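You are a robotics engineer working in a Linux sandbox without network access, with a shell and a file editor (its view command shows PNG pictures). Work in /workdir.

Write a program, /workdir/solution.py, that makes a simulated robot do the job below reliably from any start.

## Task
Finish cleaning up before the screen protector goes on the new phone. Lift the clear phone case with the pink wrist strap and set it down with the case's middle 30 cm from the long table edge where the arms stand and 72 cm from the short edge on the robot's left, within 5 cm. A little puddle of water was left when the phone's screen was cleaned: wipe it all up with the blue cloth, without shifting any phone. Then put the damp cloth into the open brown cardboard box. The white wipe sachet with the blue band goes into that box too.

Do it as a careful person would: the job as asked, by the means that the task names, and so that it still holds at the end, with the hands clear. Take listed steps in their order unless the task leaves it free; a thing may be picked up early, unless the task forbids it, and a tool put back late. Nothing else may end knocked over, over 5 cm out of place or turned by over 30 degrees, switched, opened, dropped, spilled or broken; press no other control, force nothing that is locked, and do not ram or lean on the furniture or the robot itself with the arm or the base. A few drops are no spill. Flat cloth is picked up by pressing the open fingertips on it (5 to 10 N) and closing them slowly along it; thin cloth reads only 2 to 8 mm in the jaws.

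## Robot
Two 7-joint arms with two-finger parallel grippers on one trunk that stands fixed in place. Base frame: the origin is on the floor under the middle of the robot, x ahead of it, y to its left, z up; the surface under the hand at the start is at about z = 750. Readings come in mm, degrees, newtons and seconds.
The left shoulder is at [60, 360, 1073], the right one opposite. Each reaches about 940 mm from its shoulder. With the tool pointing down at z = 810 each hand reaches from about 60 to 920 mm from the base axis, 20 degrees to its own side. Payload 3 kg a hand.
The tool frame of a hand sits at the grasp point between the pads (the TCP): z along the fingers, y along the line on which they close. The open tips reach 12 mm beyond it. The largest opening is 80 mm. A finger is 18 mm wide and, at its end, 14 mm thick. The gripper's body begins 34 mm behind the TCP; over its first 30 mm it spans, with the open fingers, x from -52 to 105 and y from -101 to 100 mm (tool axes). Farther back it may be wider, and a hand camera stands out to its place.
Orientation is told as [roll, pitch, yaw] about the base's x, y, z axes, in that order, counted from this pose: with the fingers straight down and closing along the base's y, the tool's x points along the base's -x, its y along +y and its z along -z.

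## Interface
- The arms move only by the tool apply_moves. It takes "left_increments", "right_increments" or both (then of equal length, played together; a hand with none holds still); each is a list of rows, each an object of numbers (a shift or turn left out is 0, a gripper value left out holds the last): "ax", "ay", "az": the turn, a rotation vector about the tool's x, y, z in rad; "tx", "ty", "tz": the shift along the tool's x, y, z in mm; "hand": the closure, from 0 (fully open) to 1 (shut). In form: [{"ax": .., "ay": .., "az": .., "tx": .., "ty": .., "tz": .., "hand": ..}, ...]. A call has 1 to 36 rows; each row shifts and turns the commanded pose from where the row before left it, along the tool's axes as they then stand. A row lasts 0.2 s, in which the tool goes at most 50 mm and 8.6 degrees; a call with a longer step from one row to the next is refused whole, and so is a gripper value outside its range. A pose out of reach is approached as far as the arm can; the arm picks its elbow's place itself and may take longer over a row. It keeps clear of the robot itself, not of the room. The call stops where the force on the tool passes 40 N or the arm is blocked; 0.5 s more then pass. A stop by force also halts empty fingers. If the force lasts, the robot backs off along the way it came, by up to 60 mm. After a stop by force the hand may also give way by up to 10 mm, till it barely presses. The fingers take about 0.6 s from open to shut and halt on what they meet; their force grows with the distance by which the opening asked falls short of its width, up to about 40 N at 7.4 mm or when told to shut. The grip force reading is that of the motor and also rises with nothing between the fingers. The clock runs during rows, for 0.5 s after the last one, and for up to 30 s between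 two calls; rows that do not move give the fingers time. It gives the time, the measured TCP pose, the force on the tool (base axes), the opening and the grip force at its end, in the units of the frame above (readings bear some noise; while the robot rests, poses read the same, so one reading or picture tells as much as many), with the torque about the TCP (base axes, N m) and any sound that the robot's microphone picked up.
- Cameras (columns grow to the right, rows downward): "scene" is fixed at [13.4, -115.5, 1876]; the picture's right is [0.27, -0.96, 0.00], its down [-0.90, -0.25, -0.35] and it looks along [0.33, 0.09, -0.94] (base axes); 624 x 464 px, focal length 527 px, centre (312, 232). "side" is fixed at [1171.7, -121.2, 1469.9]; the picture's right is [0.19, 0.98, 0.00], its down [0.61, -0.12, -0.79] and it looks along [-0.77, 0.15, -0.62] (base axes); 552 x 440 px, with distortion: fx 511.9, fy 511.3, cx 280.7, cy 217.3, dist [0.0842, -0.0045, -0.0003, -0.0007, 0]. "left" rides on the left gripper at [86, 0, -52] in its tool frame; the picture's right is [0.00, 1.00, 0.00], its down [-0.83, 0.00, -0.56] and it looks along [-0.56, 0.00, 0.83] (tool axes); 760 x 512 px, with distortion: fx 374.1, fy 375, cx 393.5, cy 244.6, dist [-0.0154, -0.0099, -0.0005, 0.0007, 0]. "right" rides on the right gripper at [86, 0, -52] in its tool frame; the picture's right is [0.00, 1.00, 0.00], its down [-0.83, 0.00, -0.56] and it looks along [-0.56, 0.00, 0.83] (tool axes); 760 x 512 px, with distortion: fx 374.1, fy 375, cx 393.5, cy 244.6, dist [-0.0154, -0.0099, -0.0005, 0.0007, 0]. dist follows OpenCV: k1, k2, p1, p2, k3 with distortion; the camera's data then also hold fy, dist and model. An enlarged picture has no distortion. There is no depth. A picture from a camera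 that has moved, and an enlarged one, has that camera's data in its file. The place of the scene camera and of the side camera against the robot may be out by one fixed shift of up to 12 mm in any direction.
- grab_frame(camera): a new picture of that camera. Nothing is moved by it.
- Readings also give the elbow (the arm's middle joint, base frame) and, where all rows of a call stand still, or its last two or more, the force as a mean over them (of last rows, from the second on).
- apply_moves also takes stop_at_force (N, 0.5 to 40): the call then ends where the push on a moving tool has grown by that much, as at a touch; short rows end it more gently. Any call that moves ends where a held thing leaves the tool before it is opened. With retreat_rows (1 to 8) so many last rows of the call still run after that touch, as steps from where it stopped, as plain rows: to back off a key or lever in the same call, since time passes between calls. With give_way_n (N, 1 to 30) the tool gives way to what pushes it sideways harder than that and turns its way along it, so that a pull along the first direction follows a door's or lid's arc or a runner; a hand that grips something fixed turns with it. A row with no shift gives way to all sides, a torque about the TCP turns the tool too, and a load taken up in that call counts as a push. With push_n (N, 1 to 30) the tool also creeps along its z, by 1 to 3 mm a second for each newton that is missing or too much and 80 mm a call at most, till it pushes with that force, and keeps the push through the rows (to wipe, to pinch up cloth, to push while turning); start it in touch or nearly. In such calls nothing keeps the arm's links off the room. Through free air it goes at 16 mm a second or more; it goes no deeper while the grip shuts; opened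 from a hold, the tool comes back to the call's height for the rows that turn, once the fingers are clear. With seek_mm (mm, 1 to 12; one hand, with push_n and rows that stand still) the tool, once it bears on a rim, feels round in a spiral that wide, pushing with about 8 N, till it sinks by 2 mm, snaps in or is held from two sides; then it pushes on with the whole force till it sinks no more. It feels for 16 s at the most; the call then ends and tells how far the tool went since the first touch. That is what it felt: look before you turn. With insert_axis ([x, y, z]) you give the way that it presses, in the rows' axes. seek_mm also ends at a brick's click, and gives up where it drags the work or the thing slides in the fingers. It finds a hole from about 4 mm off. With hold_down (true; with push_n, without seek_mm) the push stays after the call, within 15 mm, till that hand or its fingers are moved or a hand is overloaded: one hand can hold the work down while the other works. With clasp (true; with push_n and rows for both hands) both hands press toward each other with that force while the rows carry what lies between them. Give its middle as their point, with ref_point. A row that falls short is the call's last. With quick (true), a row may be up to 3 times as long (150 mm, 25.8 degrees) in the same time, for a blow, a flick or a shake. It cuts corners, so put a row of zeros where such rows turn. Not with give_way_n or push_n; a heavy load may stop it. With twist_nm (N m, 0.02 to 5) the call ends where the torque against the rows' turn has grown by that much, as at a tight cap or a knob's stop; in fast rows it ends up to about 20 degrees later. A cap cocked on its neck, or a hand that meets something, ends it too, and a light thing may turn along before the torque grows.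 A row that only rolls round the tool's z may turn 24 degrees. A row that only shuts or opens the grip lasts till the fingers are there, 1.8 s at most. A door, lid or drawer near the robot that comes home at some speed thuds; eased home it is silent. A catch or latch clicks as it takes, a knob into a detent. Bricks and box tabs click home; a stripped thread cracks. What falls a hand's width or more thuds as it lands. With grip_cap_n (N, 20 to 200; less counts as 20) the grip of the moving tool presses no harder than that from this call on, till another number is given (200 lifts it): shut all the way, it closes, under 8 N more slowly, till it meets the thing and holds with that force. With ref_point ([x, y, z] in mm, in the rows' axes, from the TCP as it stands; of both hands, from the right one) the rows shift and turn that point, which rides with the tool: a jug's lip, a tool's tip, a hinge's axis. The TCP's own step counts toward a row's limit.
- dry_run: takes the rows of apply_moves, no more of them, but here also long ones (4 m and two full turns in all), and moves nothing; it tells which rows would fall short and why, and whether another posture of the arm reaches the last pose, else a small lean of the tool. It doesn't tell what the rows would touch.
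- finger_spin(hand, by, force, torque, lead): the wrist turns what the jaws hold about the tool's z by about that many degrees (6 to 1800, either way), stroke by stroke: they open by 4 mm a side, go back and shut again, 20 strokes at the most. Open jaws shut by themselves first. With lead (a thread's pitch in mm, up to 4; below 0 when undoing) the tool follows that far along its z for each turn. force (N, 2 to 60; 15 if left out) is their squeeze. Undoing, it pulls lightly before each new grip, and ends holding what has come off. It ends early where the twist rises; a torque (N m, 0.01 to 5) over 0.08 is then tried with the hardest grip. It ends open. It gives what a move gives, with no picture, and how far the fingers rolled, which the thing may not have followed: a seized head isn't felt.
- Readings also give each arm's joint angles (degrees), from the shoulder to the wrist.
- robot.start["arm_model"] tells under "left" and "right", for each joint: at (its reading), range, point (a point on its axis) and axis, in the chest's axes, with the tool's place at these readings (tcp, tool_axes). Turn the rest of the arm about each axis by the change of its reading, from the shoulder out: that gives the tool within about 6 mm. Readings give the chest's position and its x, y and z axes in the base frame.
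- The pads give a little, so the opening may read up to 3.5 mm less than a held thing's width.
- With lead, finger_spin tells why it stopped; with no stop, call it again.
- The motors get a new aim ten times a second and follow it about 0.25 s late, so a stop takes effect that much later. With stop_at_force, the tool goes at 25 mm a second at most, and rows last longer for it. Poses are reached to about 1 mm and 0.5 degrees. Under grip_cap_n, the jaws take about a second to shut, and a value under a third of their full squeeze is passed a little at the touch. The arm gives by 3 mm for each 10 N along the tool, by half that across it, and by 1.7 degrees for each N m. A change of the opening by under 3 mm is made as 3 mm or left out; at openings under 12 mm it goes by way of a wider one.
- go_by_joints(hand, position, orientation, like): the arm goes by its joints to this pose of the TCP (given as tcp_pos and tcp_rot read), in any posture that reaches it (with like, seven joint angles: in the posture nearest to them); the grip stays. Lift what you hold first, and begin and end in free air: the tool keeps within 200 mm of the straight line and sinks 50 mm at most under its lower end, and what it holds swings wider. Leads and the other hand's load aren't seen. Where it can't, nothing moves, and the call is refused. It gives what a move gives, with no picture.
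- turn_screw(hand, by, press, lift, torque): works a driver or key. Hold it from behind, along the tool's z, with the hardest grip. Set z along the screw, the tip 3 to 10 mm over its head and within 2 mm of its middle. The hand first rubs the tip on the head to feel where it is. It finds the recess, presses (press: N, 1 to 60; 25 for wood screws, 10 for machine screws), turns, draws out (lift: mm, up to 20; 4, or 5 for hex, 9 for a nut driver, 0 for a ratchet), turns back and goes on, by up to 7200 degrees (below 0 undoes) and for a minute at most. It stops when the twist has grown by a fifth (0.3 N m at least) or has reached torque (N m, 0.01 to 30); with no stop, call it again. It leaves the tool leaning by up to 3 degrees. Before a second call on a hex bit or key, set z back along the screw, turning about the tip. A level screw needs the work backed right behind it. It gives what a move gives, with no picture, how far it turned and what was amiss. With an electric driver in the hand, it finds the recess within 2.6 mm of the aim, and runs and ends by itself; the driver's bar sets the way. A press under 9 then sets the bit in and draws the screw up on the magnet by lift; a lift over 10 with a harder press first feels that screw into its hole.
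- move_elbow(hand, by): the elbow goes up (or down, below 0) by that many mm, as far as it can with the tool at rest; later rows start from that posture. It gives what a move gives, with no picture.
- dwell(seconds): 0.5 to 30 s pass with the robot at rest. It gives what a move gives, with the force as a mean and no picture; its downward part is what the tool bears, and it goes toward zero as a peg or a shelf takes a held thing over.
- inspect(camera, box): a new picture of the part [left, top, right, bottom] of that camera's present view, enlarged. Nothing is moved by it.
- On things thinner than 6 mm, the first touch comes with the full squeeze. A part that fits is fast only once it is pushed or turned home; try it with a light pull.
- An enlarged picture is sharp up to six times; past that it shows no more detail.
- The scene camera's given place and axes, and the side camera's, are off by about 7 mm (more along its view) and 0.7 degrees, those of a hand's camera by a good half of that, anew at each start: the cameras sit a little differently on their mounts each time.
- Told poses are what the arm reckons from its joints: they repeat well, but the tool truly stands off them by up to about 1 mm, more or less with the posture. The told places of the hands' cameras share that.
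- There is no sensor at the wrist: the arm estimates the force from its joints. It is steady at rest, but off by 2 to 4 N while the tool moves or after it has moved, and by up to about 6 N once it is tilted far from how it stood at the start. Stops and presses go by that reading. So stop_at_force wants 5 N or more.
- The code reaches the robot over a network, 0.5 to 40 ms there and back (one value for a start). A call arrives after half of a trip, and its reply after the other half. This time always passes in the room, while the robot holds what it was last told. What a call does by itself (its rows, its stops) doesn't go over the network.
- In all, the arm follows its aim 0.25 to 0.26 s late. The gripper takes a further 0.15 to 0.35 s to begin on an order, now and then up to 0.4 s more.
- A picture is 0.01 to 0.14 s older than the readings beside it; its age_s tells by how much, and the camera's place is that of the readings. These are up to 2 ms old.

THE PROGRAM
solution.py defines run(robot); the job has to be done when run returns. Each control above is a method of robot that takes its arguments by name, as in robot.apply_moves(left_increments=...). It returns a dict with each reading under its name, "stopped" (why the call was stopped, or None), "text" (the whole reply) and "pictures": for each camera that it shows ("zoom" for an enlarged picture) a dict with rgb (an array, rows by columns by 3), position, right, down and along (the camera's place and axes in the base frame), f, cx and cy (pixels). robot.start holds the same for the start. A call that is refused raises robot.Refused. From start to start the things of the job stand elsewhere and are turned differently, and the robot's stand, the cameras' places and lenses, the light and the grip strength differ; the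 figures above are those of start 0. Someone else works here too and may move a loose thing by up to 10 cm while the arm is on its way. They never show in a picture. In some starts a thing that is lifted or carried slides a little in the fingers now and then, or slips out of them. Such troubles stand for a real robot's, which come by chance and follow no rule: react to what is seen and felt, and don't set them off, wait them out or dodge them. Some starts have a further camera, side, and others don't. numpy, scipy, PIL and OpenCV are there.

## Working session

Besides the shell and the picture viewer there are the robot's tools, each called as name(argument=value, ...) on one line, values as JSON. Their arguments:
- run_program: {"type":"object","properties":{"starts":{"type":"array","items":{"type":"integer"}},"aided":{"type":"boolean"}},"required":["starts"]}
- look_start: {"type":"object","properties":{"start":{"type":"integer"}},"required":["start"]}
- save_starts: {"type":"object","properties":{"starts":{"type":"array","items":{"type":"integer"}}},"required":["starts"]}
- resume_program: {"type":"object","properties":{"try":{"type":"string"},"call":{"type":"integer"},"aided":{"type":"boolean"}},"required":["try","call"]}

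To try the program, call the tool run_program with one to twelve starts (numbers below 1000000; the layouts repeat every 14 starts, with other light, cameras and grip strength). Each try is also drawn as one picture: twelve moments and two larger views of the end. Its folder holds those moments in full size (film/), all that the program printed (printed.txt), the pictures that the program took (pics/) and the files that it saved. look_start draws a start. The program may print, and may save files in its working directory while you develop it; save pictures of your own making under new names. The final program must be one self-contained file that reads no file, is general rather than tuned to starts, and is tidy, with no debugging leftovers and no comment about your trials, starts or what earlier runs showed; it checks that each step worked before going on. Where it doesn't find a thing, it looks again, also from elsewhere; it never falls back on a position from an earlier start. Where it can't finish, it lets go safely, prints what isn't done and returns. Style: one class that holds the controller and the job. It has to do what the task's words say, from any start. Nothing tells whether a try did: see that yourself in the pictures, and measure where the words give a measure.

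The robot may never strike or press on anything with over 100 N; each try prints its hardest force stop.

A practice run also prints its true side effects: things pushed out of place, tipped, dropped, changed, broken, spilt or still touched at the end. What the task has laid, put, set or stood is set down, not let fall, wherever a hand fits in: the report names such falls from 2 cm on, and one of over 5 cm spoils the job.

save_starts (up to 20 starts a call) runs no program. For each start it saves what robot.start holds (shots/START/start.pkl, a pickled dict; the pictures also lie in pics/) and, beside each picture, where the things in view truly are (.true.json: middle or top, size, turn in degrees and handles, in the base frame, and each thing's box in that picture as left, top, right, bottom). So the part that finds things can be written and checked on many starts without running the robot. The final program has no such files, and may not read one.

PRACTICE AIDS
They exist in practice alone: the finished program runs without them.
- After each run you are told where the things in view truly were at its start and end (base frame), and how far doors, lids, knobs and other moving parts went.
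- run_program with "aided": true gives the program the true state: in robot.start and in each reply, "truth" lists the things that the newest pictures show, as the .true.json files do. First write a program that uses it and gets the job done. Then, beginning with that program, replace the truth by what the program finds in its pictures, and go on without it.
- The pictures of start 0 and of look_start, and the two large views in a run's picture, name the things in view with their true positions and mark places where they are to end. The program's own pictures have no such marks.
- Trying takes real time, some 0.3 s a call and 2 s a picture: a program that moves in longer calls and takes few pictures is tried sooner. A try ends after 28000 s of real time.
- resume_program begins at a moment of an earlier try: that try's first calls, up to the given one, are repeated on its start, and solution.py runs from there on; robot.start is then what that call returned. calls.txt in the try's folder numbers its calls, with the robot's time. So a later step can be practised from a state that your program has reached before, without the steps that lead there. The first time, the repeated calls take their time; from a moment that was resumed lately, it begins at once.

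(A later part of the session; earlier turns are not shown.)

View /workdir/view/sc0.png

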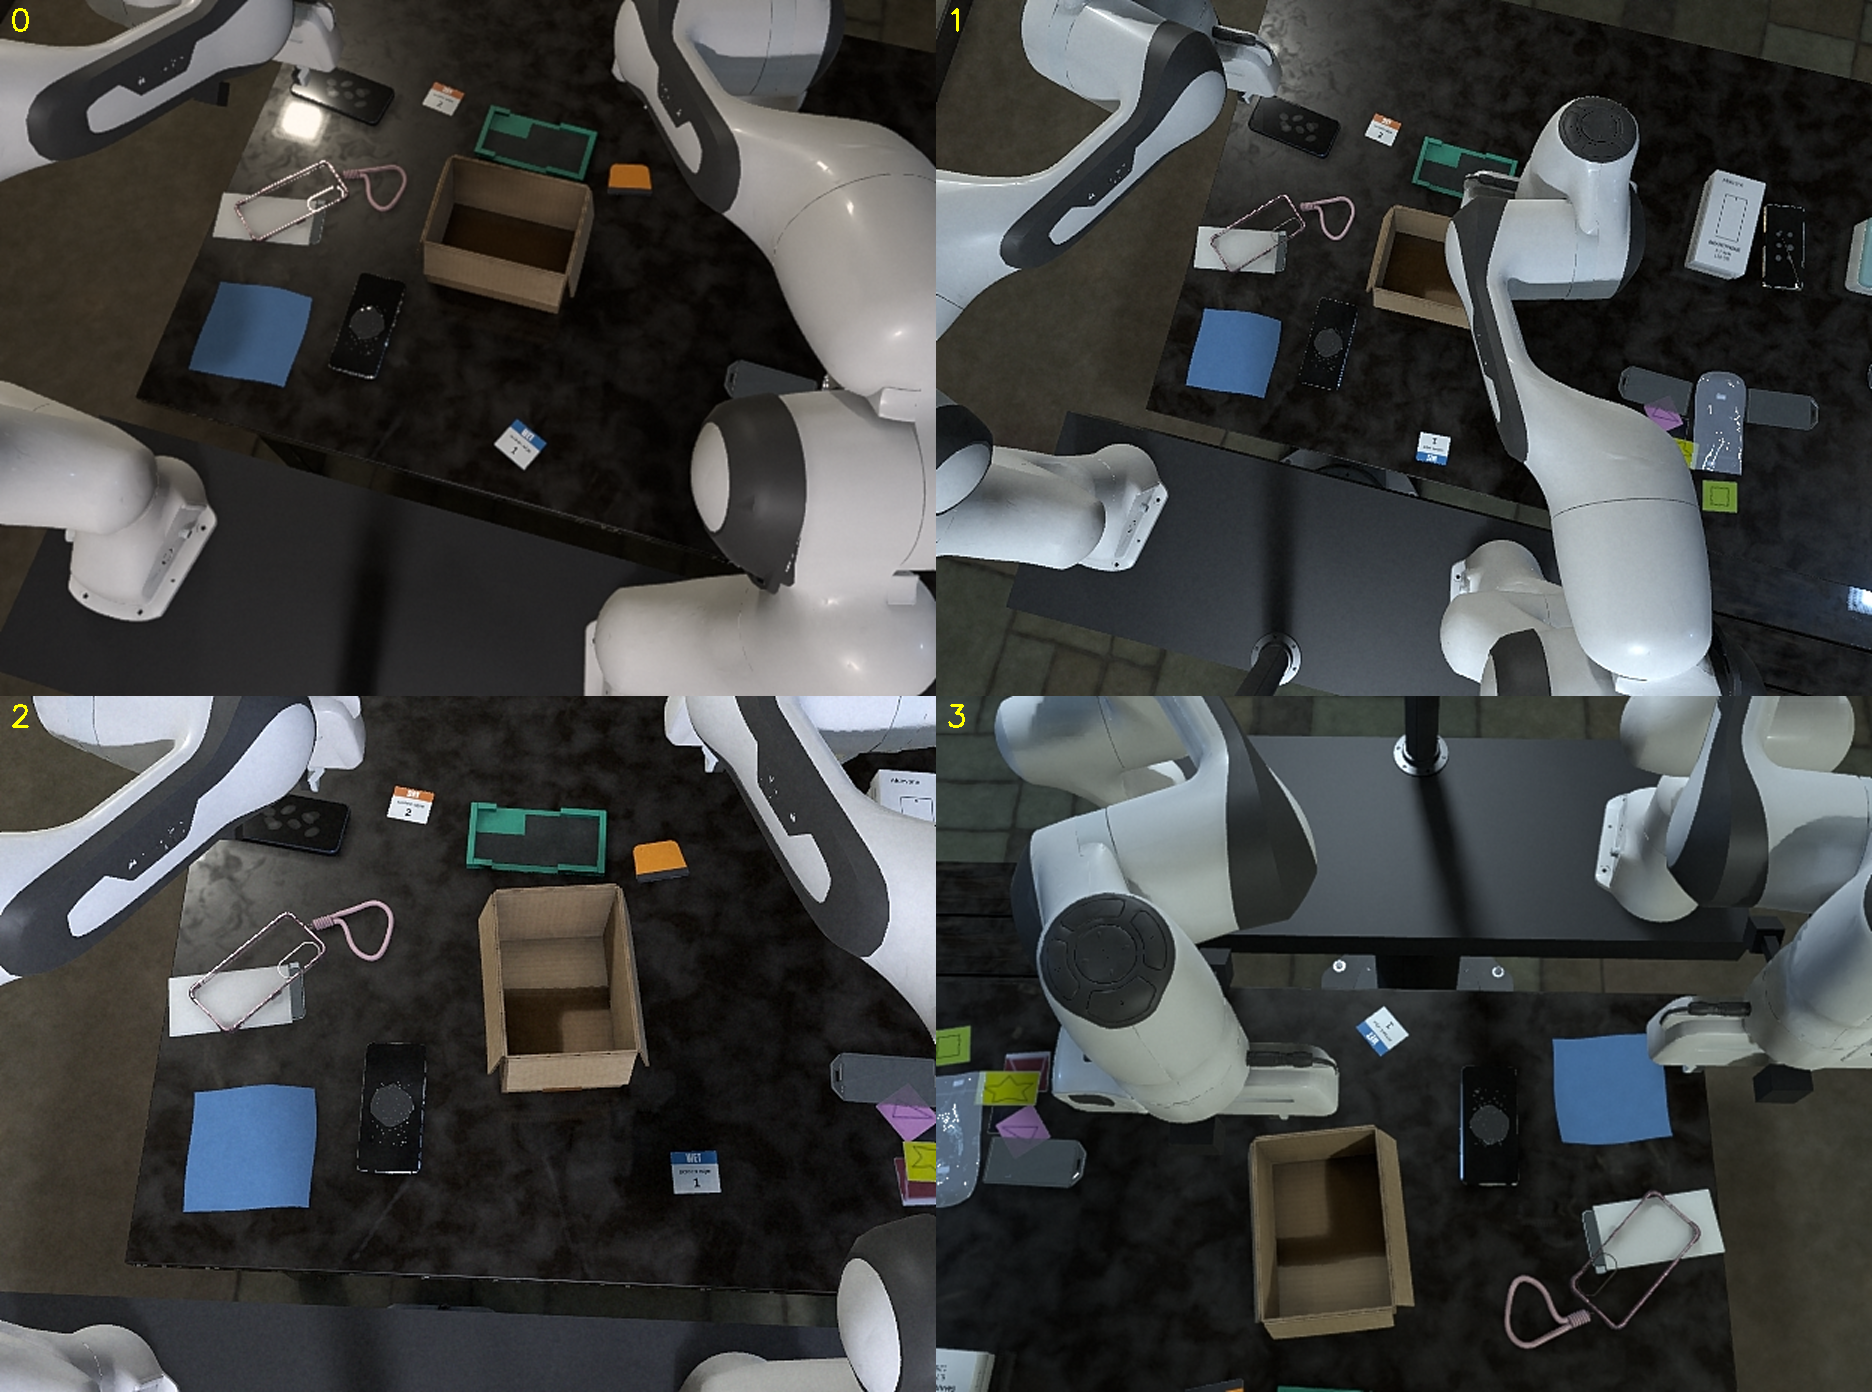

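View /workdir/view/sc1.png

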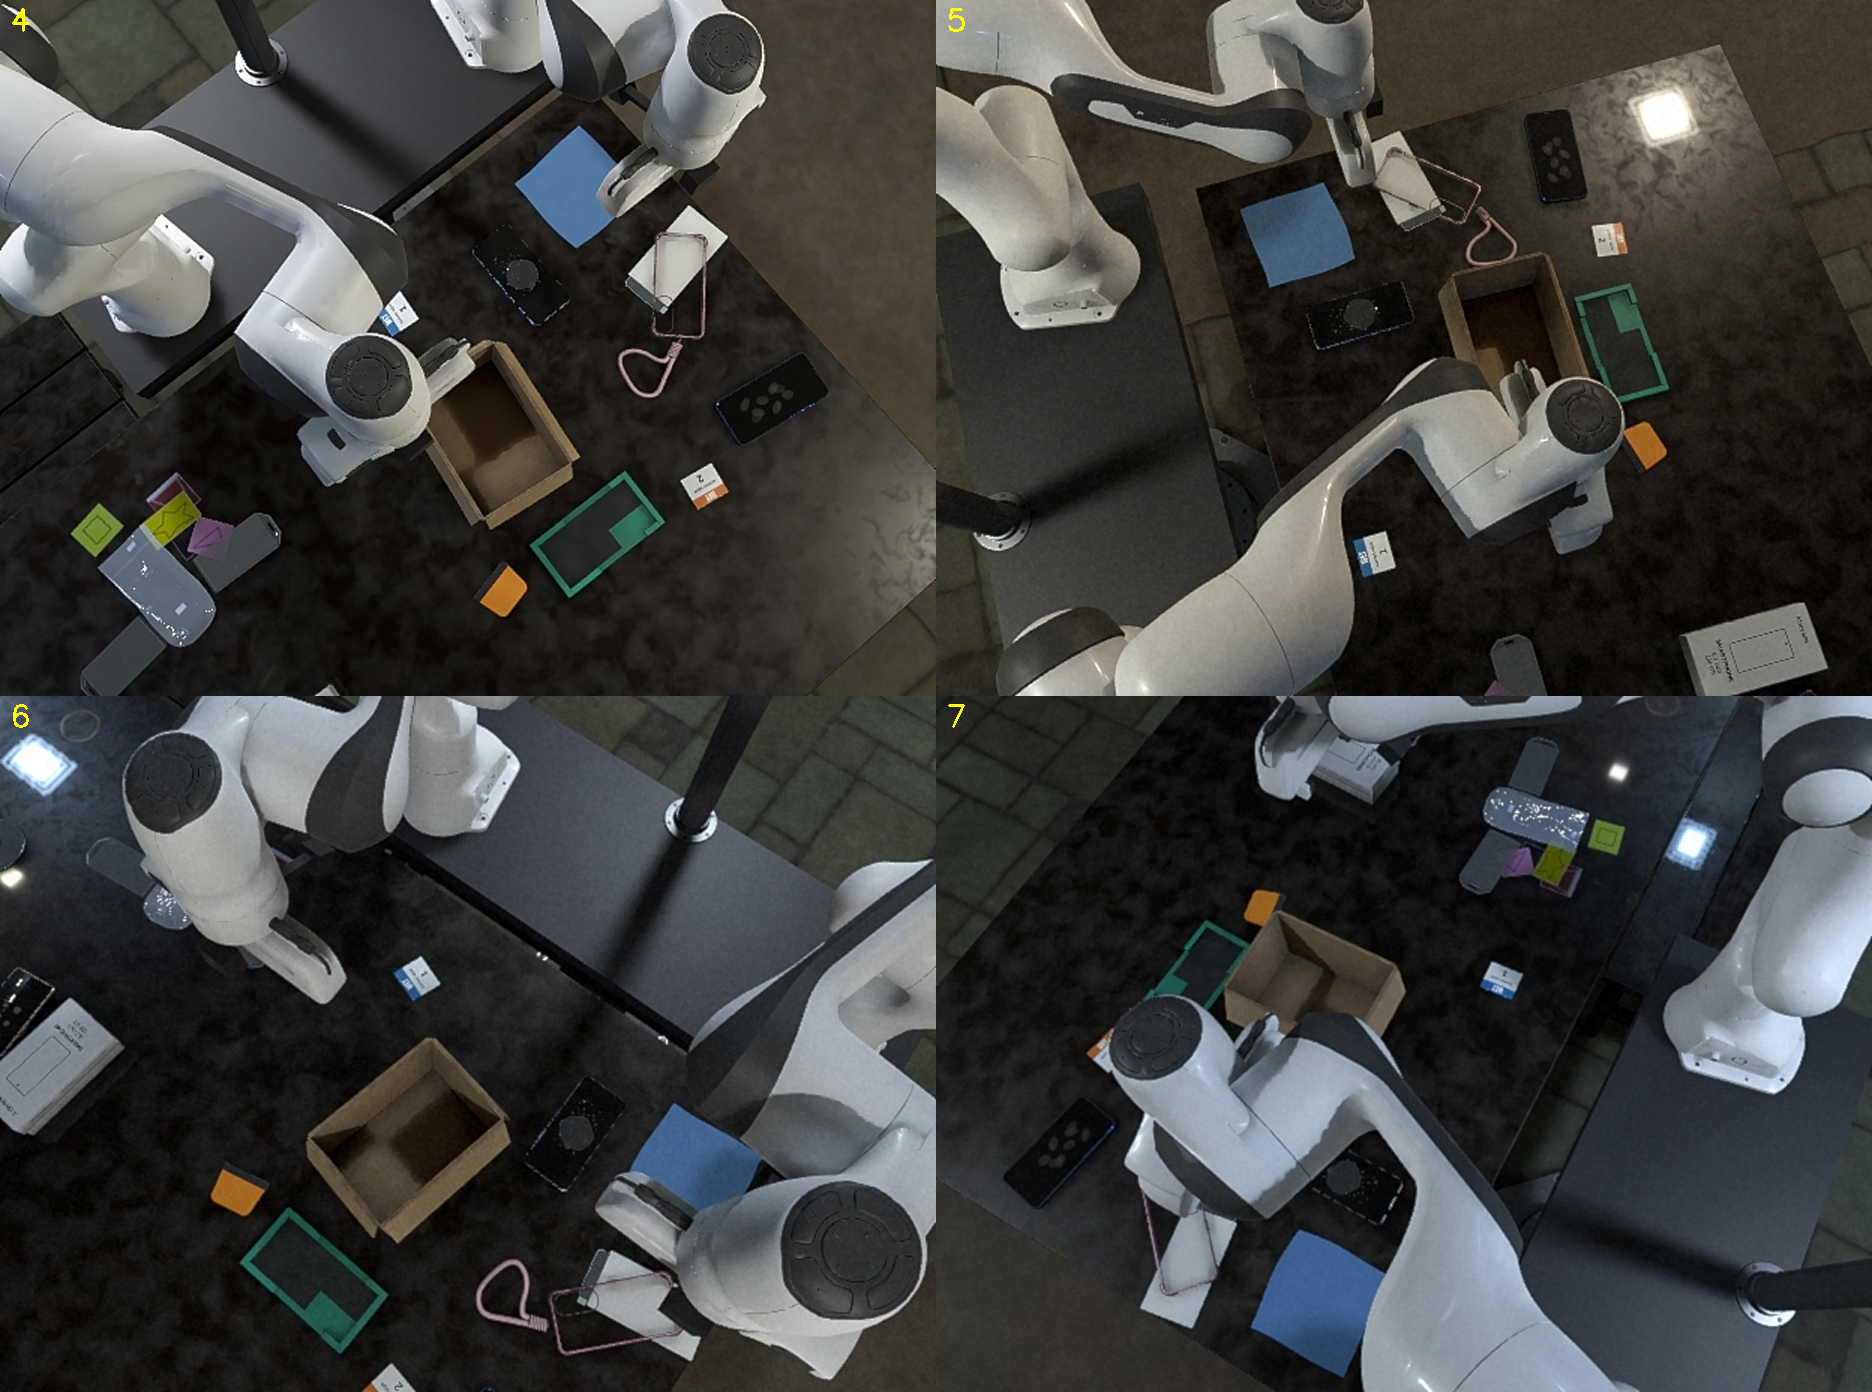

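View /workdir/view/sc2.png

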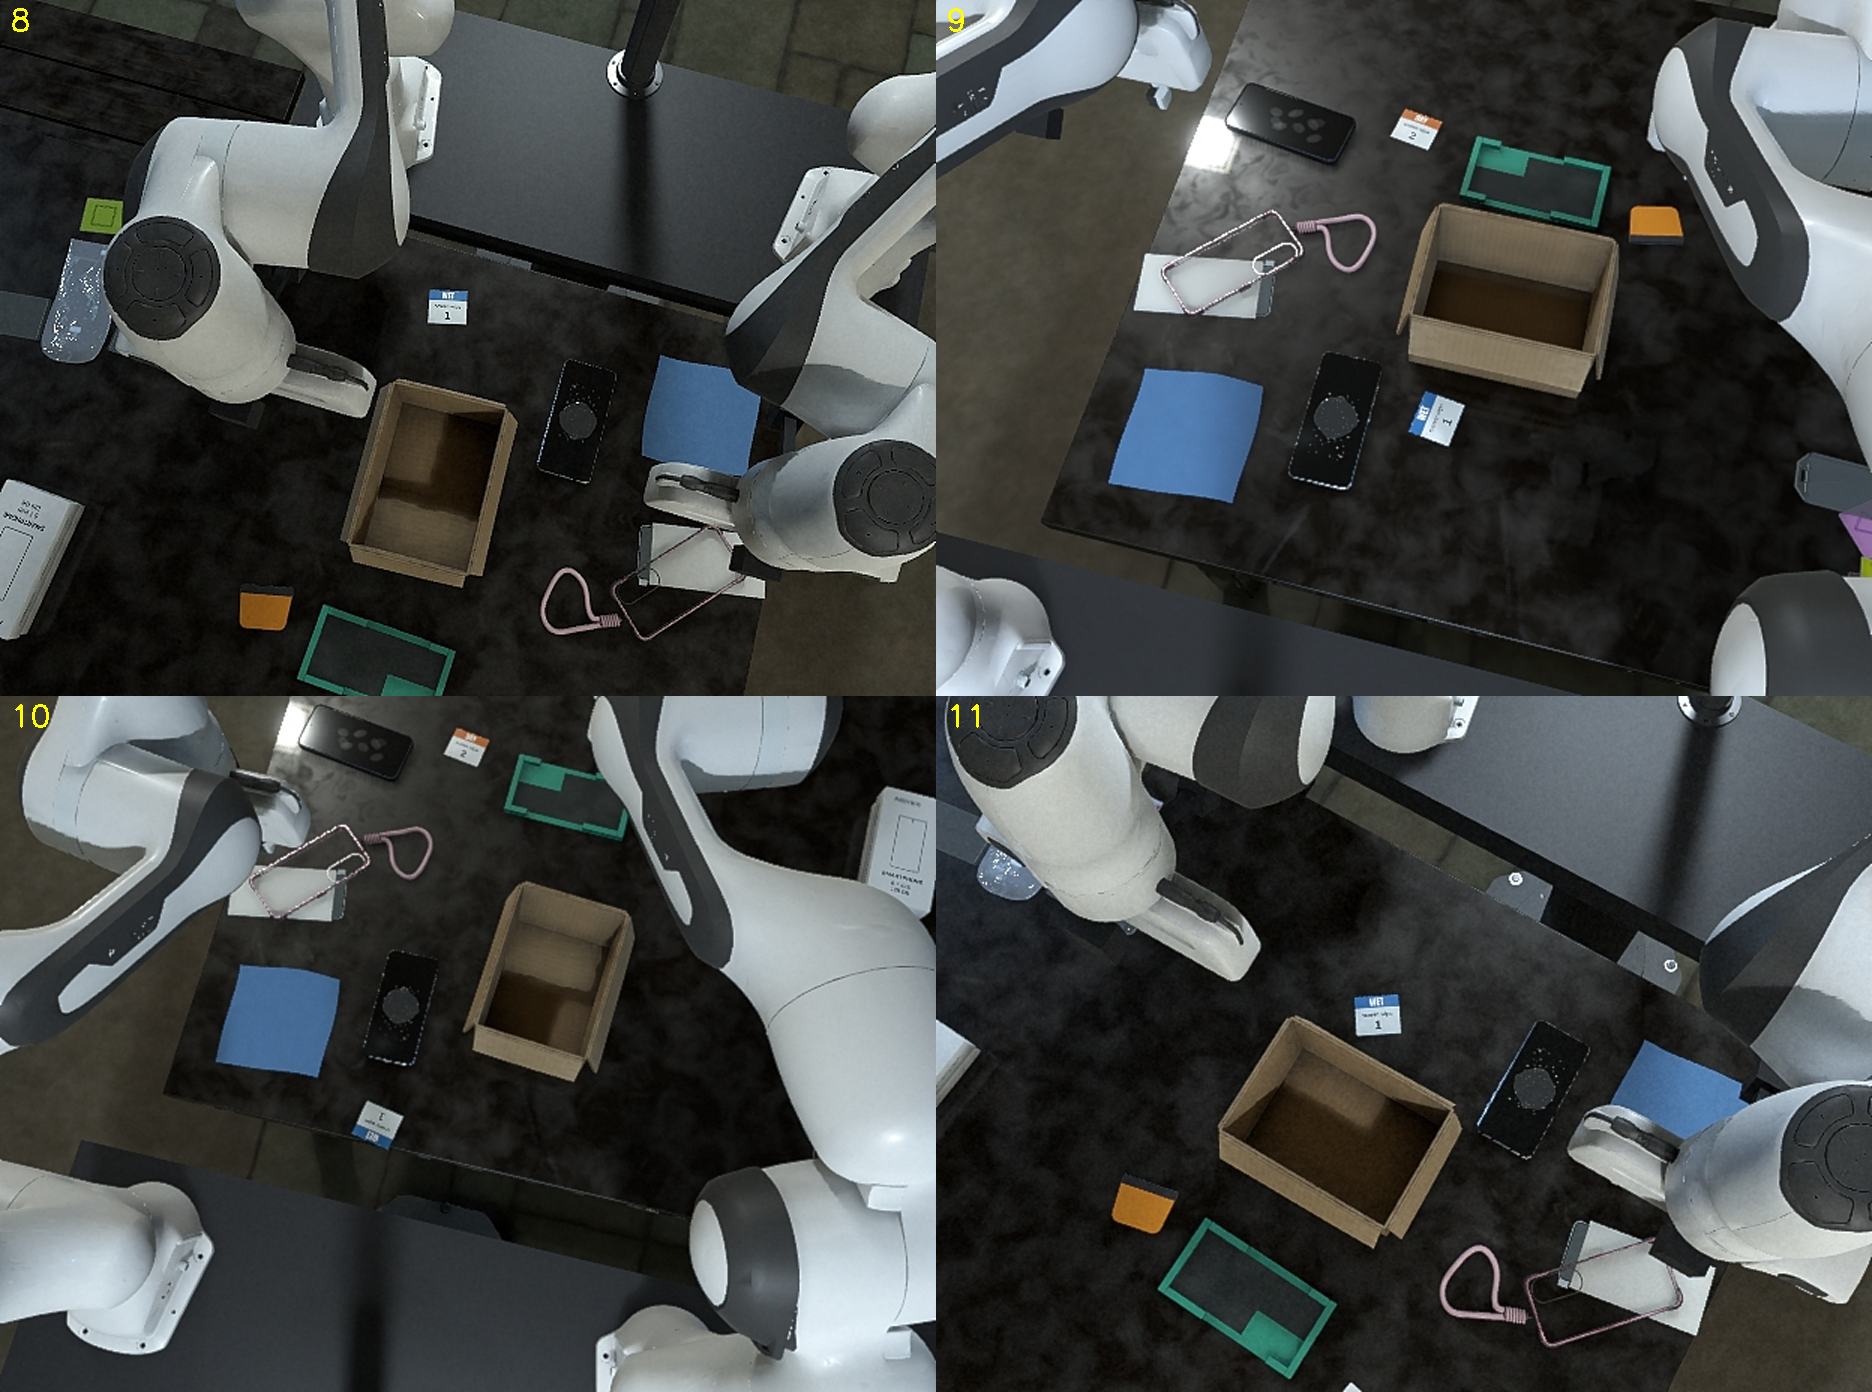

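```bash
mkdir -p /workdir/dev; cd /workdir; cat > dev/base.py <<'E'
import numpy as np, cv2, pickle, os
from scipy.spatial.transform import Rotation as Rot
R0 = np.diag([-1.0, 1.0, -1.0])
def ori(yaw=0, pitch=0, roll=0):
    return Rot.from_euler('xyz', [roll, pitch, yaw], degrees=True).as_matrix() @ R0
class B:
    def __init__(s, robot):
        s.r = robot; s.last = robot.start; s.cmd = {}; s.n = 0; s.truth = {}
        s.note(robot.start)
        for h in ('left', 'right'): s.cmd[h] = s.pose(h)
    def note(s, r):
        if 'left_tcp_pos' in r: s.last = r
        t = r.get('truth')
        if t:
            if isinstance(t, dict): t = t.get('things', t)
            try:
                for a in t: s.truth[a['name']] = a
            except Exception as e: print('truth', type(t), str(t)[:500])
        return r
    def pose(s, h):
        a = s.last[h + '_tcp_rot']
        return np.array(s.last[h + '_tcp_pos'], float), ori(a[2], a[1], a[0])
    def rows(s, p0, Ra, p1, Rb, step=45, turn=8):
        rv = Rot.from_matrix(Ra.T @ Rb).as_rotvec()
        n = int(max(1, np.ceil(np.linalg.norm(p1 - p0) / step), np.ceil(np.degrees(np.linalg.norm(rv)) / turn)))
        out = []; R = Ra
        for i in range(n):
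            t = R.T @ (p1 - p0) / n; a = rv / n
            out.append(dict(tx=float(t[0]), ty=float(t[1]), tz=float(t[2]), ax=float(a[0]), ay=float(a[1]), az=float(a[2])))
            R = R @ Rot.from_rotvec(a).as_matrix()
        return out
    def do(s, h, rows, **kw):
        r = s.note(s.r.apply_moves(**{h + '_increments': rows}, **kw))
        return r
    def go(s, h, p, R=None, hand=None, step=45, turn=8, show=True, **kw):
        p0, Ra = s.pose(h)
        if R is None: R = Ra
        rows = s.rows(p0, Ra, np.array(p, float), R, step, turn)
        if hand is not None: rows[0]['hand'] = hand
        for i in range(0, len(rows), 36):
            r = s.do(h, rows[i:i + 36], **kw)
            if r['stopped']: break
        if show: s.show(h, 'go %s' % np.round(p, 1))
        return r
    def show(s, h, tag=''):
        r = s.last
        print(tag, '->', r['clock'], r[h + '_tcp_pos'], r[h + '_tcp_rot'], 'F', r[h + '_contact_force'], 'open', r[h + '_opening'], r[h + '_grip_force'], r['stopped'] or '')
    def pic(s, cam, name=None, box=None):
        r = s.note(s.r.grab_frame(camera=cam) if box is None else s.r.inspect(camera=cam, box=box))
        p = r['pictures'][cam if box is None else 'zoom']
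        if name: pickle.dump(p, open(name + '.pkl', 'wb')); cv2.imwrite(name + '.png', p['rgb'][:, :, ::-1])
        return p
    def view(s, h, target, dist, yaw=0, tilt=0):
        R = ori(yaw, 34 - tilt)
        along = R @ np.array([-0.56, 0, 0.83])
        cam = np.array(target, float) - along * dist
        return s.go(h, cam - R @ np.array([86., 0, -52]), R)
E
cat > dev/e1.py <<'E'
def run(robot):
    b = B(robot)
    print(os.getcwd(), os.listdir('.'))
    print(str(robot.start.get('truth'))[:600])
    r = b.go('left', [500, 300, 1100])
    print(r['text'], list(r), list(r['pictures']))
    b.view('left', [580, 320, 755], 260, 0, 0); b.pic('left', 'case_top')
    b.view('left', [580, 320, 755], 200, 0, 34); b.pic('left', 'case_obl')
    p = b.pic('left', 'case_zoom', [200, 120, 560, 360]); print({k: (v if k != 'rgb' else v.shape) for k, v in p.items()})
    b.go('left', [400, 300, 1000], ori())
    b.view('left', [400, 150, 755], 260, 0, 0); b.pic('left', 'phone_top')
    b.pic('left', 'phone_zoom', [280, 100, 500, 390])
    b.view('left', [400, 250, 755], 500, 0, 0); b.pic('left', 'left_top')
    b.view('left', [573, 0, 755], 450, 0, 0); b.pic('left', 'box_top')
    b.view('left', [400, 250, 755], 500, 0, 0)
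    b.view('right', [282, -119, 755], 260, 0, 0); b.pic('right', 'sachet_top')
    b.view('right', [450, -200, 755], 550, 0, 0); b.pic('right', 'right_top')
    print(robot.dry_run(left_increments=[dict(ty=-700., tz=300., tx=-300.)]))
E
cat dev/base.py dev/e1.py > solution.py
```

```text
(no output)
```

run_program(starts=[0], aided=true)

```text
start 0: the program ran to its end; ended at 19 s after 20 calls; force stops 0; side effects: none; picture: runs/002_start0/film.png
truly, at the start (base frame, mm): clear phone case middle [572.0, 334.0, 758.0], turned -133.0 degrees; clear middle patch top [500.0, -270.0, 750.0], turned -90.0 degrees; wet wipe sachet middle [282.0, -119.0, 751.0], turned -116.0 degrees; open cardboard box middle [573.0, -20.0, 815.0], turned -90.0 degrees; microfibre cloth middle [344.0, 318.0, 751.0], its own corners [[262.0, 388.0, 751.0], [274.0, 241.0, 751.0], [421.0, 249.0, 751.0], [409.0, 396.0, 751.0]], 100% lying open; felt squeegee middle [759.0, -185.0, 753.0], turned -78.0 degrees; screen protector middle [536.0, 354.0, 751.0], turned -170.0 degrees; backing film middle [540.0, 355.0, 751.0], turned -170.0 degrees; paper sleeve middle [534.0, 369.0, 752.0]; strap collar middle [647.0, 258.0, 756.0], turned to -0.8 degrees (shut -95.0, open 95.0); wrist strap middle [643.0, 203.0, 754.0]; new phone middle [400.0, 150.0, 755.0], turned -90.0 degrees; fitting tray middle [785.0, -20.0, 756.0], turned -2.0 degrees
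truly, at the end (base frame, mm): clear phone case middle [572.0, 334.0, 758.0], turned -133.0 degrees; clear middle patch top [500.0, -270.0, 750.0], turned -90.0 degrees; wet wipe sachet middle [282.0, -119.0, 751.0], turned -116.0 degrees; open cardboard box middle [573.0, -20.0, 815.0], turned -90.0 degrees; microfibre cloth middle [344.0, 318.0, 751.0], its own corners [[262.0, 388.0, 751.0], [274.0, 241.0, 751.0], [421.0, 249.0, 751.0], [409.0, 396.0, 751.0]], 100% lying open; new phone middle [400.0, 150.0, 755.0], turned -90.0 degrees; new phone volume up key middle [448.0, 112.0, 756.0], slid to -0.0 (shut 0.0, open 1.0); new phone volume down key middle [433.0, 112.0, 756.0], slid to -0.0 (shut 0.0, open 1.0); new phone power key middle [412.0, 112.0, 756.0], slid to -0.0 (shut 0.0, open 1.0); screen protector middle [536.0, 354.0, 751.0], turned -170.0 degrees; backing film middle [540.0, 355.0, 751.0], turned -170.0 degrees; paper sleeve middle [534.0, 369.0, 752.0]
truly, parts that move: strap collar turns from -95 (shut) to 95 (open) degrees: -0.8 at the start, -0.8 to -0.8 on the way, -0.8 at the end; strap ring turns from -55 (shut) to 105 (open) degrees: 0.1 at the start, 0.1 to 0.1 on the way, 0.1 at the end; new phone volume up key slides from 0 (shut) to 1 (open) mm: -0 at the start, -0 to -0 on the way, -0 at the end; new phone volume down key slides from 0 (shut) to 1 (open) mm: -0 at the start, -0 to -0 on the way, -0 at the end; new phone power key slides from 0 (shut) to 1 (open) mm: -0 at the start, -0 to -0 on the way, -0 at the end
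> 19.1 [493.2, -199.8, 1214.2] [0.0, 34.0, -0.1] F [0.9, 0.3, 0.0] open 80.0 0.1 
{'stopped': None, 'text': 'left hand would fall short: row 1 (row 1: the arm would meet the other arm; short by 370.0 mm and 0.0 degrees; no clear posture reaches the last pose from here)', 'left hand would fall short': 'row 1 (row 1: the arm would meet the other arm; short by 370.0 mm and 0.0 degrees; no clear posture reaches the last pose from here)', 'truth': [{'name': 'clear phone case', 'centre': [572.0, 334.0, 758.0], 'size': [85.0, 173.0, 11.0], 'yaw': -133.0, 'tilt': 2, 'foot_top_z': [750.0, 766.0]}, {'name': 'clear middle patch', 'top': [500.0, -270.0, 750.0], 'size': [200.0, 260.0], 'yaw': -90.0}, {'name': 'wet wipe sachet', 'centre': [282.0, -119.0, 751.0], 'size': [55.0, 50.0, 3.0], 'yaw': -116.0, 'tilt': 0, 'foot_top_z': [750.0, 753.0]}, {'name': 'open cardboard box', 'centre': [573.0, -20.0, 815.0], 'size': [245.0, 188.0, 130.0], 'yaw': -90.0, 'tilt': 0, 'foot_top_z': [750.0, 880.0]}, {'name': 'microfibre cloth', 'centre': [344.0, 318.0, 751.0], 'corners': [[421.0, 249.0, 751.0], [409.0, 396.0, 751.0], [262.0, 388.0, 751.0], [274.0, 241.0, 751.0]], 'top_z': 752.0, 'own_corners': [[262.0, 388.0, 751.0], [274.0, 241.0, 751.0], [421.0, 249.0, 751.0], [409.0, 396.0, 751.0]], 'lies_open': 1.0}, {'name': 'new phone', 'centre': [400.0, 150.0, 755.0], 'size': [76.0, 164.0, 10.0], 'yaw': -90.0, 'tilt': 1, 'foot_top_z': [749.0, 761.0]}, {'name': 'new phone volume up key', 'centre': [448.0, 112.0, 756.0], 'handles': [[448.0, 111.0, 756.0]], 'moves': 'slides', 'axis': [0.0, 1.0, -0.01], 'now': -0.0, 'shut_open': [0.0, 1.0]}, {'name': 'new phone volume down key', 'centre': [433.0, 112.0, 756.0], 'handles': [[433.0, 111.0, 756.0]], 'moves': 'slides', 'axis': [0.0, 1.0, -0.01], 'now': -0.0,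 'shut_open': [0.0, 1.0]}, {'name': 'new phone power key', 'centre': [412.0, 112.0, 756.0], 'handles': [[412.0, 111.0, 756.0]], 'moves': 'slides', 'axis': [0.0, 1.0, -0.01], 'now': -0.0, 'shut_open': [0.0, 1.0]}, {'name': 'screen protector', 'centre': [536.0, 354.0, 751.0], 'size': [72.0, 160.0, 0.0], 'yaw': -170.0, 'tilt': 0, 'foot_top_z': [750.0, 752.0]}, {'name': 'backing film', 'centre': [540.0, 355.0, 751.0], 'size': [79.0, 160.0, 0.0], 'yaw': -170.0, 'tilt': 0, 'foot_top_z': [750.0, 751.0]}, {'name': 'paper sleeve', 'centre': [534.0, 369.0, 752.0], 'corners': [[587.0, 299.0, 751.0], [561.0, 450.0, 752.0], [481.0, 437.0, 752.0], [507.0, 285.0, 751.0]], 'top_z': 755.0}], 'pictures': {}}
```

```bash
cd /workdir/runs/002_start0; ls . pics; cut -c1-400 printed.txt | head -50; cat calls.txt | cut -c1-150 | head -5
```

```text
.:
box_top.pkl
box_top.png
calls.txt
case_obl.pkl
case_obl.png
case_top.pkl
case_top.png
case_zoom.pkl
case_zoom.png
film
film.png
left_top.pkl
left_top.png
phone_top.pkl
phone_top.png
phone_zoom.pkl
phone_zoom.png
pics
printed.txt
right_top.pkl
right_top.png
sachet_top.pkl
sachet_top.png
solution.py

pics:
000_left.json
000_left.png
000_right.json
000_right.png
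000_scene.json
000_scene.png
000_side.json
000_side.png
003_left.json
003_left.png
005_left.json
005_left.png
006_zoom.json
006_zoom.png
010_left.json
010_left.png
011_zoom.json
011_zoom.png
013_left.json
013_left.png
016_left.json
016_left.png
020_right.json
020_right.png
022_right.json
022_right.png
/workdir/runs/002_start0 ['.link', 'solution.py', 'printed.txt', 'pics']
[{'name': 'clear phone case', 'centre': [572.0, 334.0, 758.0], 'size': [85.0, 173.0, 11.0], 'yaw': -133.0, 'tilt': 2, 'foot_top_z': [750.0, 766.0]}, {'name': 'clear middle patch', 'top': [500.0, -270.0, 750.0], 'size': [200.0, 260.0], 'yaw': -90.0}, {'name': 'wet wipe sachet', 'centre': [282.0, -119.0, 751.0], 'size': [55.0, 50.0, 3.0], 'yaw': -116.0, 'tilt': 0, 'foot_top_z': [750.0, 753.0]}, {'na
go [ 500  300 1100] -> 1.0 [500.0, 300.1, 1100.1] [-0.1, 0.0, 0.0] F [-1.4, -0.4, 0.6] open 80.0 0.0 
clock: 1.0
left_tcp_pos: [500.0, 300.1, 1100.1]
left_tcp_rot: [-0.1, 0.0, 0.0]
left_contact_force: [-1.4, -0.4, 0.6]
left_ft_torque: [0.19, -0.04, 0.11]
left_opening: 80.0
left_grip_force: 0.0
left_joint angles: [5.0, -19.2, 2.4, 134.8, 1.0, 64.4, 6.9]
left_elbow: [33.9, 359.3, 1399.1]
right_tcp_pos: [621.5, -216.2, 1124.4]
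right_tcp_rot: [0.0, 0.0, 0.0]
right_contact_force: [-0.6, -0.4, 0.1]
right_ft_torque: [0.04, -0.28, 0.05]
right_opening: 80.0
right_grip_force: 0.0
right_joint angles: [9.8, 3.6, 4.7, 106.1, -0.3, 70.3, 14.7]
right_elbow: [159.9, -335.9, 1382.9]
left joints allow a turn about the tool's z of: [260.0, -120.0]
chest position: [-0.0, -0.1, 1073.2]
chest axes: [[1.0, 0.0, 0.0], [0.0, 1.0, 0.0002], [0.0, -0.0002, 1.0]] ['stopped', 'text', 'clock', 'left_tcp_pos', 'left_tcp_rot', 'left_contact_force', 'left_ft_torque', 'left_opening', 'left_grip_force', 'left_joint angles', 'left_elbow', 'right_tcp_pos', 'right_tcp_rot', 'right_contact_force', 'right_ft_torque', 'right_opening', 'right_grip_force', 'right_joint angles', 'right_elbow', "left jo
go [622.2 320.  924.1] -> 2.5 [622.4, 320.8, 924.8] [0.3, 33.9, 0.2] F [0.6, -1.9, 1.6] open 80.0 0.1 
go [554. 320. 869.] -> 4.1 [553.9, 319.2, 868.6] [-0.1, 0.3, 0.2] F [0.5, -1.3, 1.2] open 80.0 0.0 
{'position': array([468.2, 319.6, 921.6]), 'right': array([-0.0043,  1.    , -0.0026]), 'down': array([0.8295, 0.005 , 0.5584]), 'along': array([ 5.584e-01,  2.000e-04, -8.296e-01]), 'f': 784.4, 'cx': 409.1, 'cy': 264.9, 'age_s': 0.035, 'rgb': (511, 760, 3)}
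go [ 400  300 1000] -> 5.7 [399.0, 301.1, 999.3] [-0.2, -0.4, -0.2] F [-0.8, -0.9, -0.4] open 80.0 0.0 
go [442.2 150.  924.1] -> 7.2 [441.5, 149.7, 923.2] [0.4, 34.2, 0.4] F [-1.3, -1.7, 1.1] open 80.0 0.0 
go [ 442.2  250.  1164.4] -> 9.0 [443.4, 251.4, 1164.7] [-0.2, 34.0, -0.4] F [0.6, -2.3, 1.0] open 80.0 0.0 
go [ 615.2    0.  1114.4] -> 11.3 [606.8, 10.7, 1116.2] [-0.2, 33.9, -0.3] F [-0.3, -2.2, 1.7] open 80.0 0.1 
go [ 442.2  250.  1164.4] -> 14.4 [441.2, 249.4, 1165.0] [0.2, 34.2, 0.3] F [-0.1, -1.3, 1.3] open 80.0 0.0 
go [ 324.2 -119.   924.1] -> 16.9 [323.9, -118.6, 923.9] [0.1, 33.8, 0.0] F [-0.3, -0.1, 2.4] open 80.0 0.0 
go [ 492.1 -200.  1214.5] -> 19.1 [493.2, -199.8, 1214.2] [0.0, 34.0, -0.1] F [0.9, 0.3, 0.0] open 80.0 0.1 
{'stopped': None, 'text': 'left hand would fall short: row 1 (row 1: the arm would meet the other arm; short by 370.0 mm and 0.0 degrees; no clear posture reaches the last pose from here)', 'left hand would fall short': 'row 1 (row 1: the arm would meet the other arm; short by 370.0 mm and 0.0 degrees; no clear posture reaches the last pose from here)', 'truth': [{'name': 'clear phone case', 'cent
1 1.0 s apply_moves
2 2.5 s apply_moves
3 2.5 s grab_frame
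4 4.1 s apply_moves
5 4.1 s grab_frame
```

```bash
cd /workdir; cat > dev/mont.py <<'E'
import sys, cv2, numpy as np
out, cols, scale = sys.argv[1], int(sys.argv[2]), float(sys.argv[3])
ims=[cv2.imread(f) for f in sys.argv[4:]]
h=max(i.shape[0] for i in ims); w=max(i.shape[1] for i in ims)
o=[]
for f,i in zip(sys.argv[4:],ims):
    c=np.zeros((h,w,3),np.uint8); c[:i.shape[0],:i.shape[1]]=i
    c=cv2.resize(c,None,fx=scale,fy=scale,interpolation=cv2.INTER_AREA if scale<1 else cv2.INTER_CUBIC)
    p=f.split('/'); cv2.putText(c,(p[-2][-10:]+'/' if len(p)>1 else '')+p[-1][:-4],(4,14),0,0.45,(0,255,255),1); o.append(c)
while len(o)%cols: o.append(o[0]*0)
cv2.imwrite(out,np.vstack([np.hstack(o[i:i+cols]) for i in range(0,len(o),cols)]))
E
cd runs/002_start0; python3 ../../dev/mont.py ../../view/a.png 2 1 case_top.png case_zoom.png phone_zoom.png sachet_top.png;  python3 ../../dev/mont.py ../../view/b.png 2 1 left_top.png box_top.png right_top.png phone_top.png
```

```text
(no output)
```

View /workdir/view/a.png

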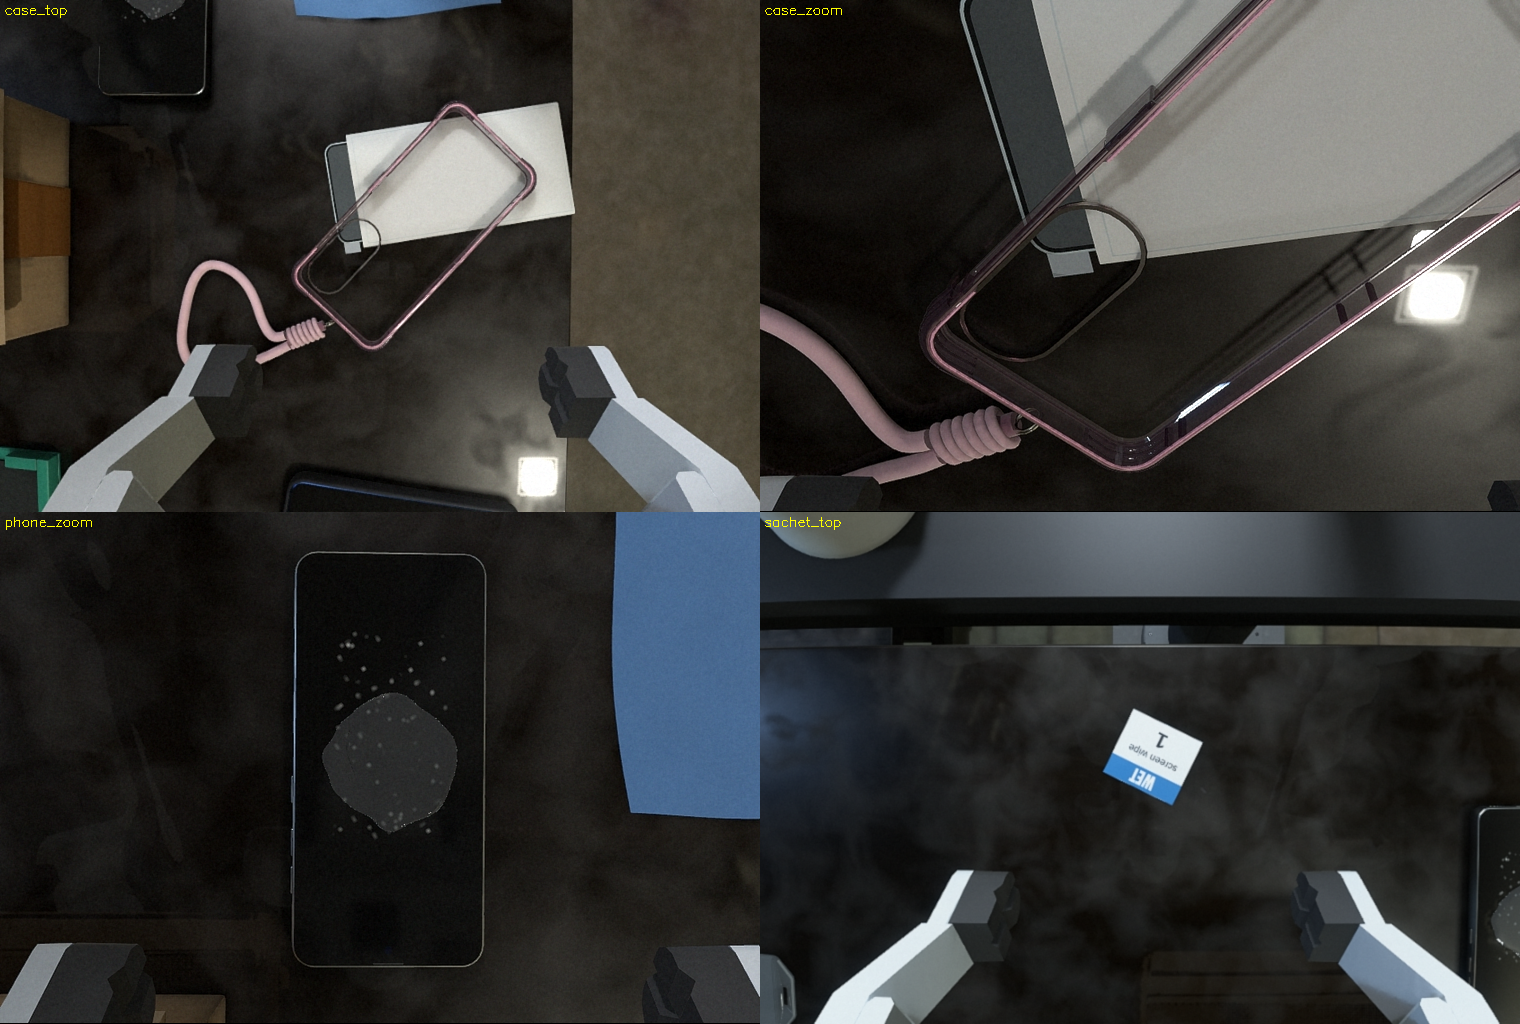

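View /workdir/view/b.png

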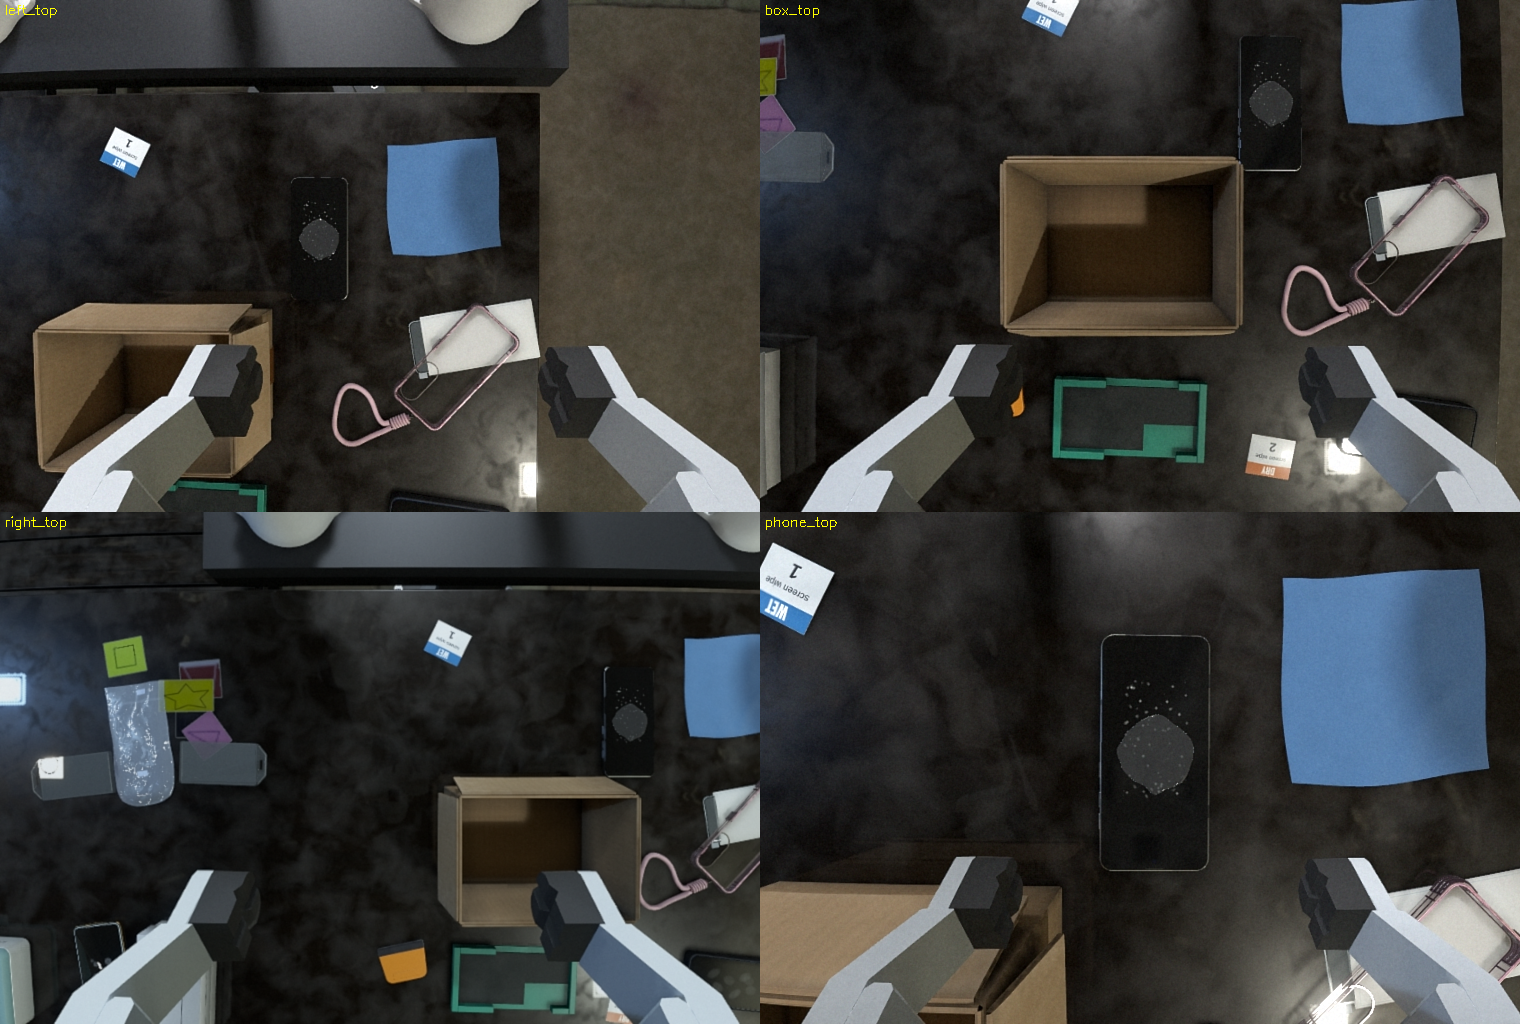

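```bash
cd /workdir; cat >> dev/base.py <<'E'
    def grip(s, h, opening, n=1, **kw):
        c0 = 1 - s.last[h + '_opening'] / 80; c1 = 1 - opening / 80
        rows = [dict(hand=float(np.clip(c0 + (c1 - c0) * (i + 1) / n, 0, 1))) for i in range(n)]
        r = s.do(h, rows, **kw); s.show(h, 'grip %s' % opening); return r
    def touch(s, h, depth, f=5, step=1.0):
        p, R = s.pose(h)
        return s.go(h, p - [0, 0, depth], R, step=step, stop_at_force=f)
    def rel(s, h, d, **kw):
        p, R = s.pose(h)
        return s.go(h, p + np.array(d, float), R, **kw)
    def zoom(s, cam, p, half, name):
        c = s.r.start['pictures'][cam]
        d = np.array(p) - c['position']; z = d @ c['along']
        u = c['cx'] + c['f'] * (d @ c['right']) / z; v = c['cy'] + c['f'] * (d @ c['down']) / z
        k = c['f'] * half / z; H, W = c['rgb'].shape[:2]
        return s.pic(cam, name, [int(max(0, u - k * 1.25)), int(max(0, v - k)), int(min(W, u + k * 1.25)), int(min(H, v + k))])
    def tr(s, *names):
        for n in names:
            t = s.truth.get(n, {}); print('   truth', n, {k: v for k, v in t.items() if k in ('centre', 'yaw', 'tilt', 'foot_top_z', 'top_z', 'own_corners')})
E
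cat > dev/e2.py <<'E'
def run(robot):
    b = B(robot); L = 'left'; Rr = 'right'
    b.go(Rr, [330, -650, 1150], ori(-30))
    c = np.array(b.truth['clear phone case']['centre']); n = np.array([.682, .731, 0]); l = np.array([.731, -.682, 0])
    g = c + 41 * n + 25 * l
    b.go(L, [g[0], g[1], 800], ori(-43), hand=1 - 26 / 80)
    b.go(L, [g[0], g[1], 774], ori(-43))
    b.touch(L, 15)
    b.rel(L, [0, 0, 0.0]); b.pic(L, 'c0')
    b.rel(L, [0, 0, 2.0])
    b.grip(L, 0, 4); b.grip(L, 0)
    b.rel(L, [0, 0, 30], step=10); b.pic(L, 'c1'); b.tr('clear phone case', 'paper sleeve')
    b.rel(L, [0, 0, 270], step=25); b.pic(L, 'c2'); b.tr('clear phone case', 'wrist strap')
    b.pic('side', 'c3')
    b.go(L, [500, -240, 1060], ori(0), step=25); b.pic('side', 'c4'); b.tr('clear phone case', 'wrist strap')
    b.go(L, [580, -240, 900], ori(0), step=25); b.pic('side', 'c5')
    b.go(L, [525, -229, 785], ori(0), step=12); b.pic('side', 'c6'); b.tr('clear phone case', 'wrist strap')
    b.touch(L, 30); b.tr('clear phone case')
    b.grip(L, 26)
    b.rel(L, [0, 0, 60], step=15); b.pic(L, 'c7'); b.tr('clear phone case', 'wrist strap')
    b.rel(L, [0, 0, 200])
    c = np.array(b.truth['microfibre cloth']['centre'])
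    b.go(L, [c[0], c[1], 1000], ori(0), hand=0)
    b.go(Rr, [250, -150, 1000], ori(0))
    b.go(L, [c[0], c[1], 772], ori(0))
    b.touch(L, 20)
    b.do(L, [dict()] * 4, push_n=7); b.show(L, 'push')
    b.grip(L, 0, 15, push_n=7); b.grip(L, 0)
    b.pic(L, 'd0')
    b.rel(L, [0, 0, 150], step=15); b.pic(L, 'd1'); b.zoom('side', [344, 318, 850], 130, 'd2'); b.tr('microfibre cloth')
E
cat dev/base.py dev/e2.py > solution.py
```

```text
(no output)
```

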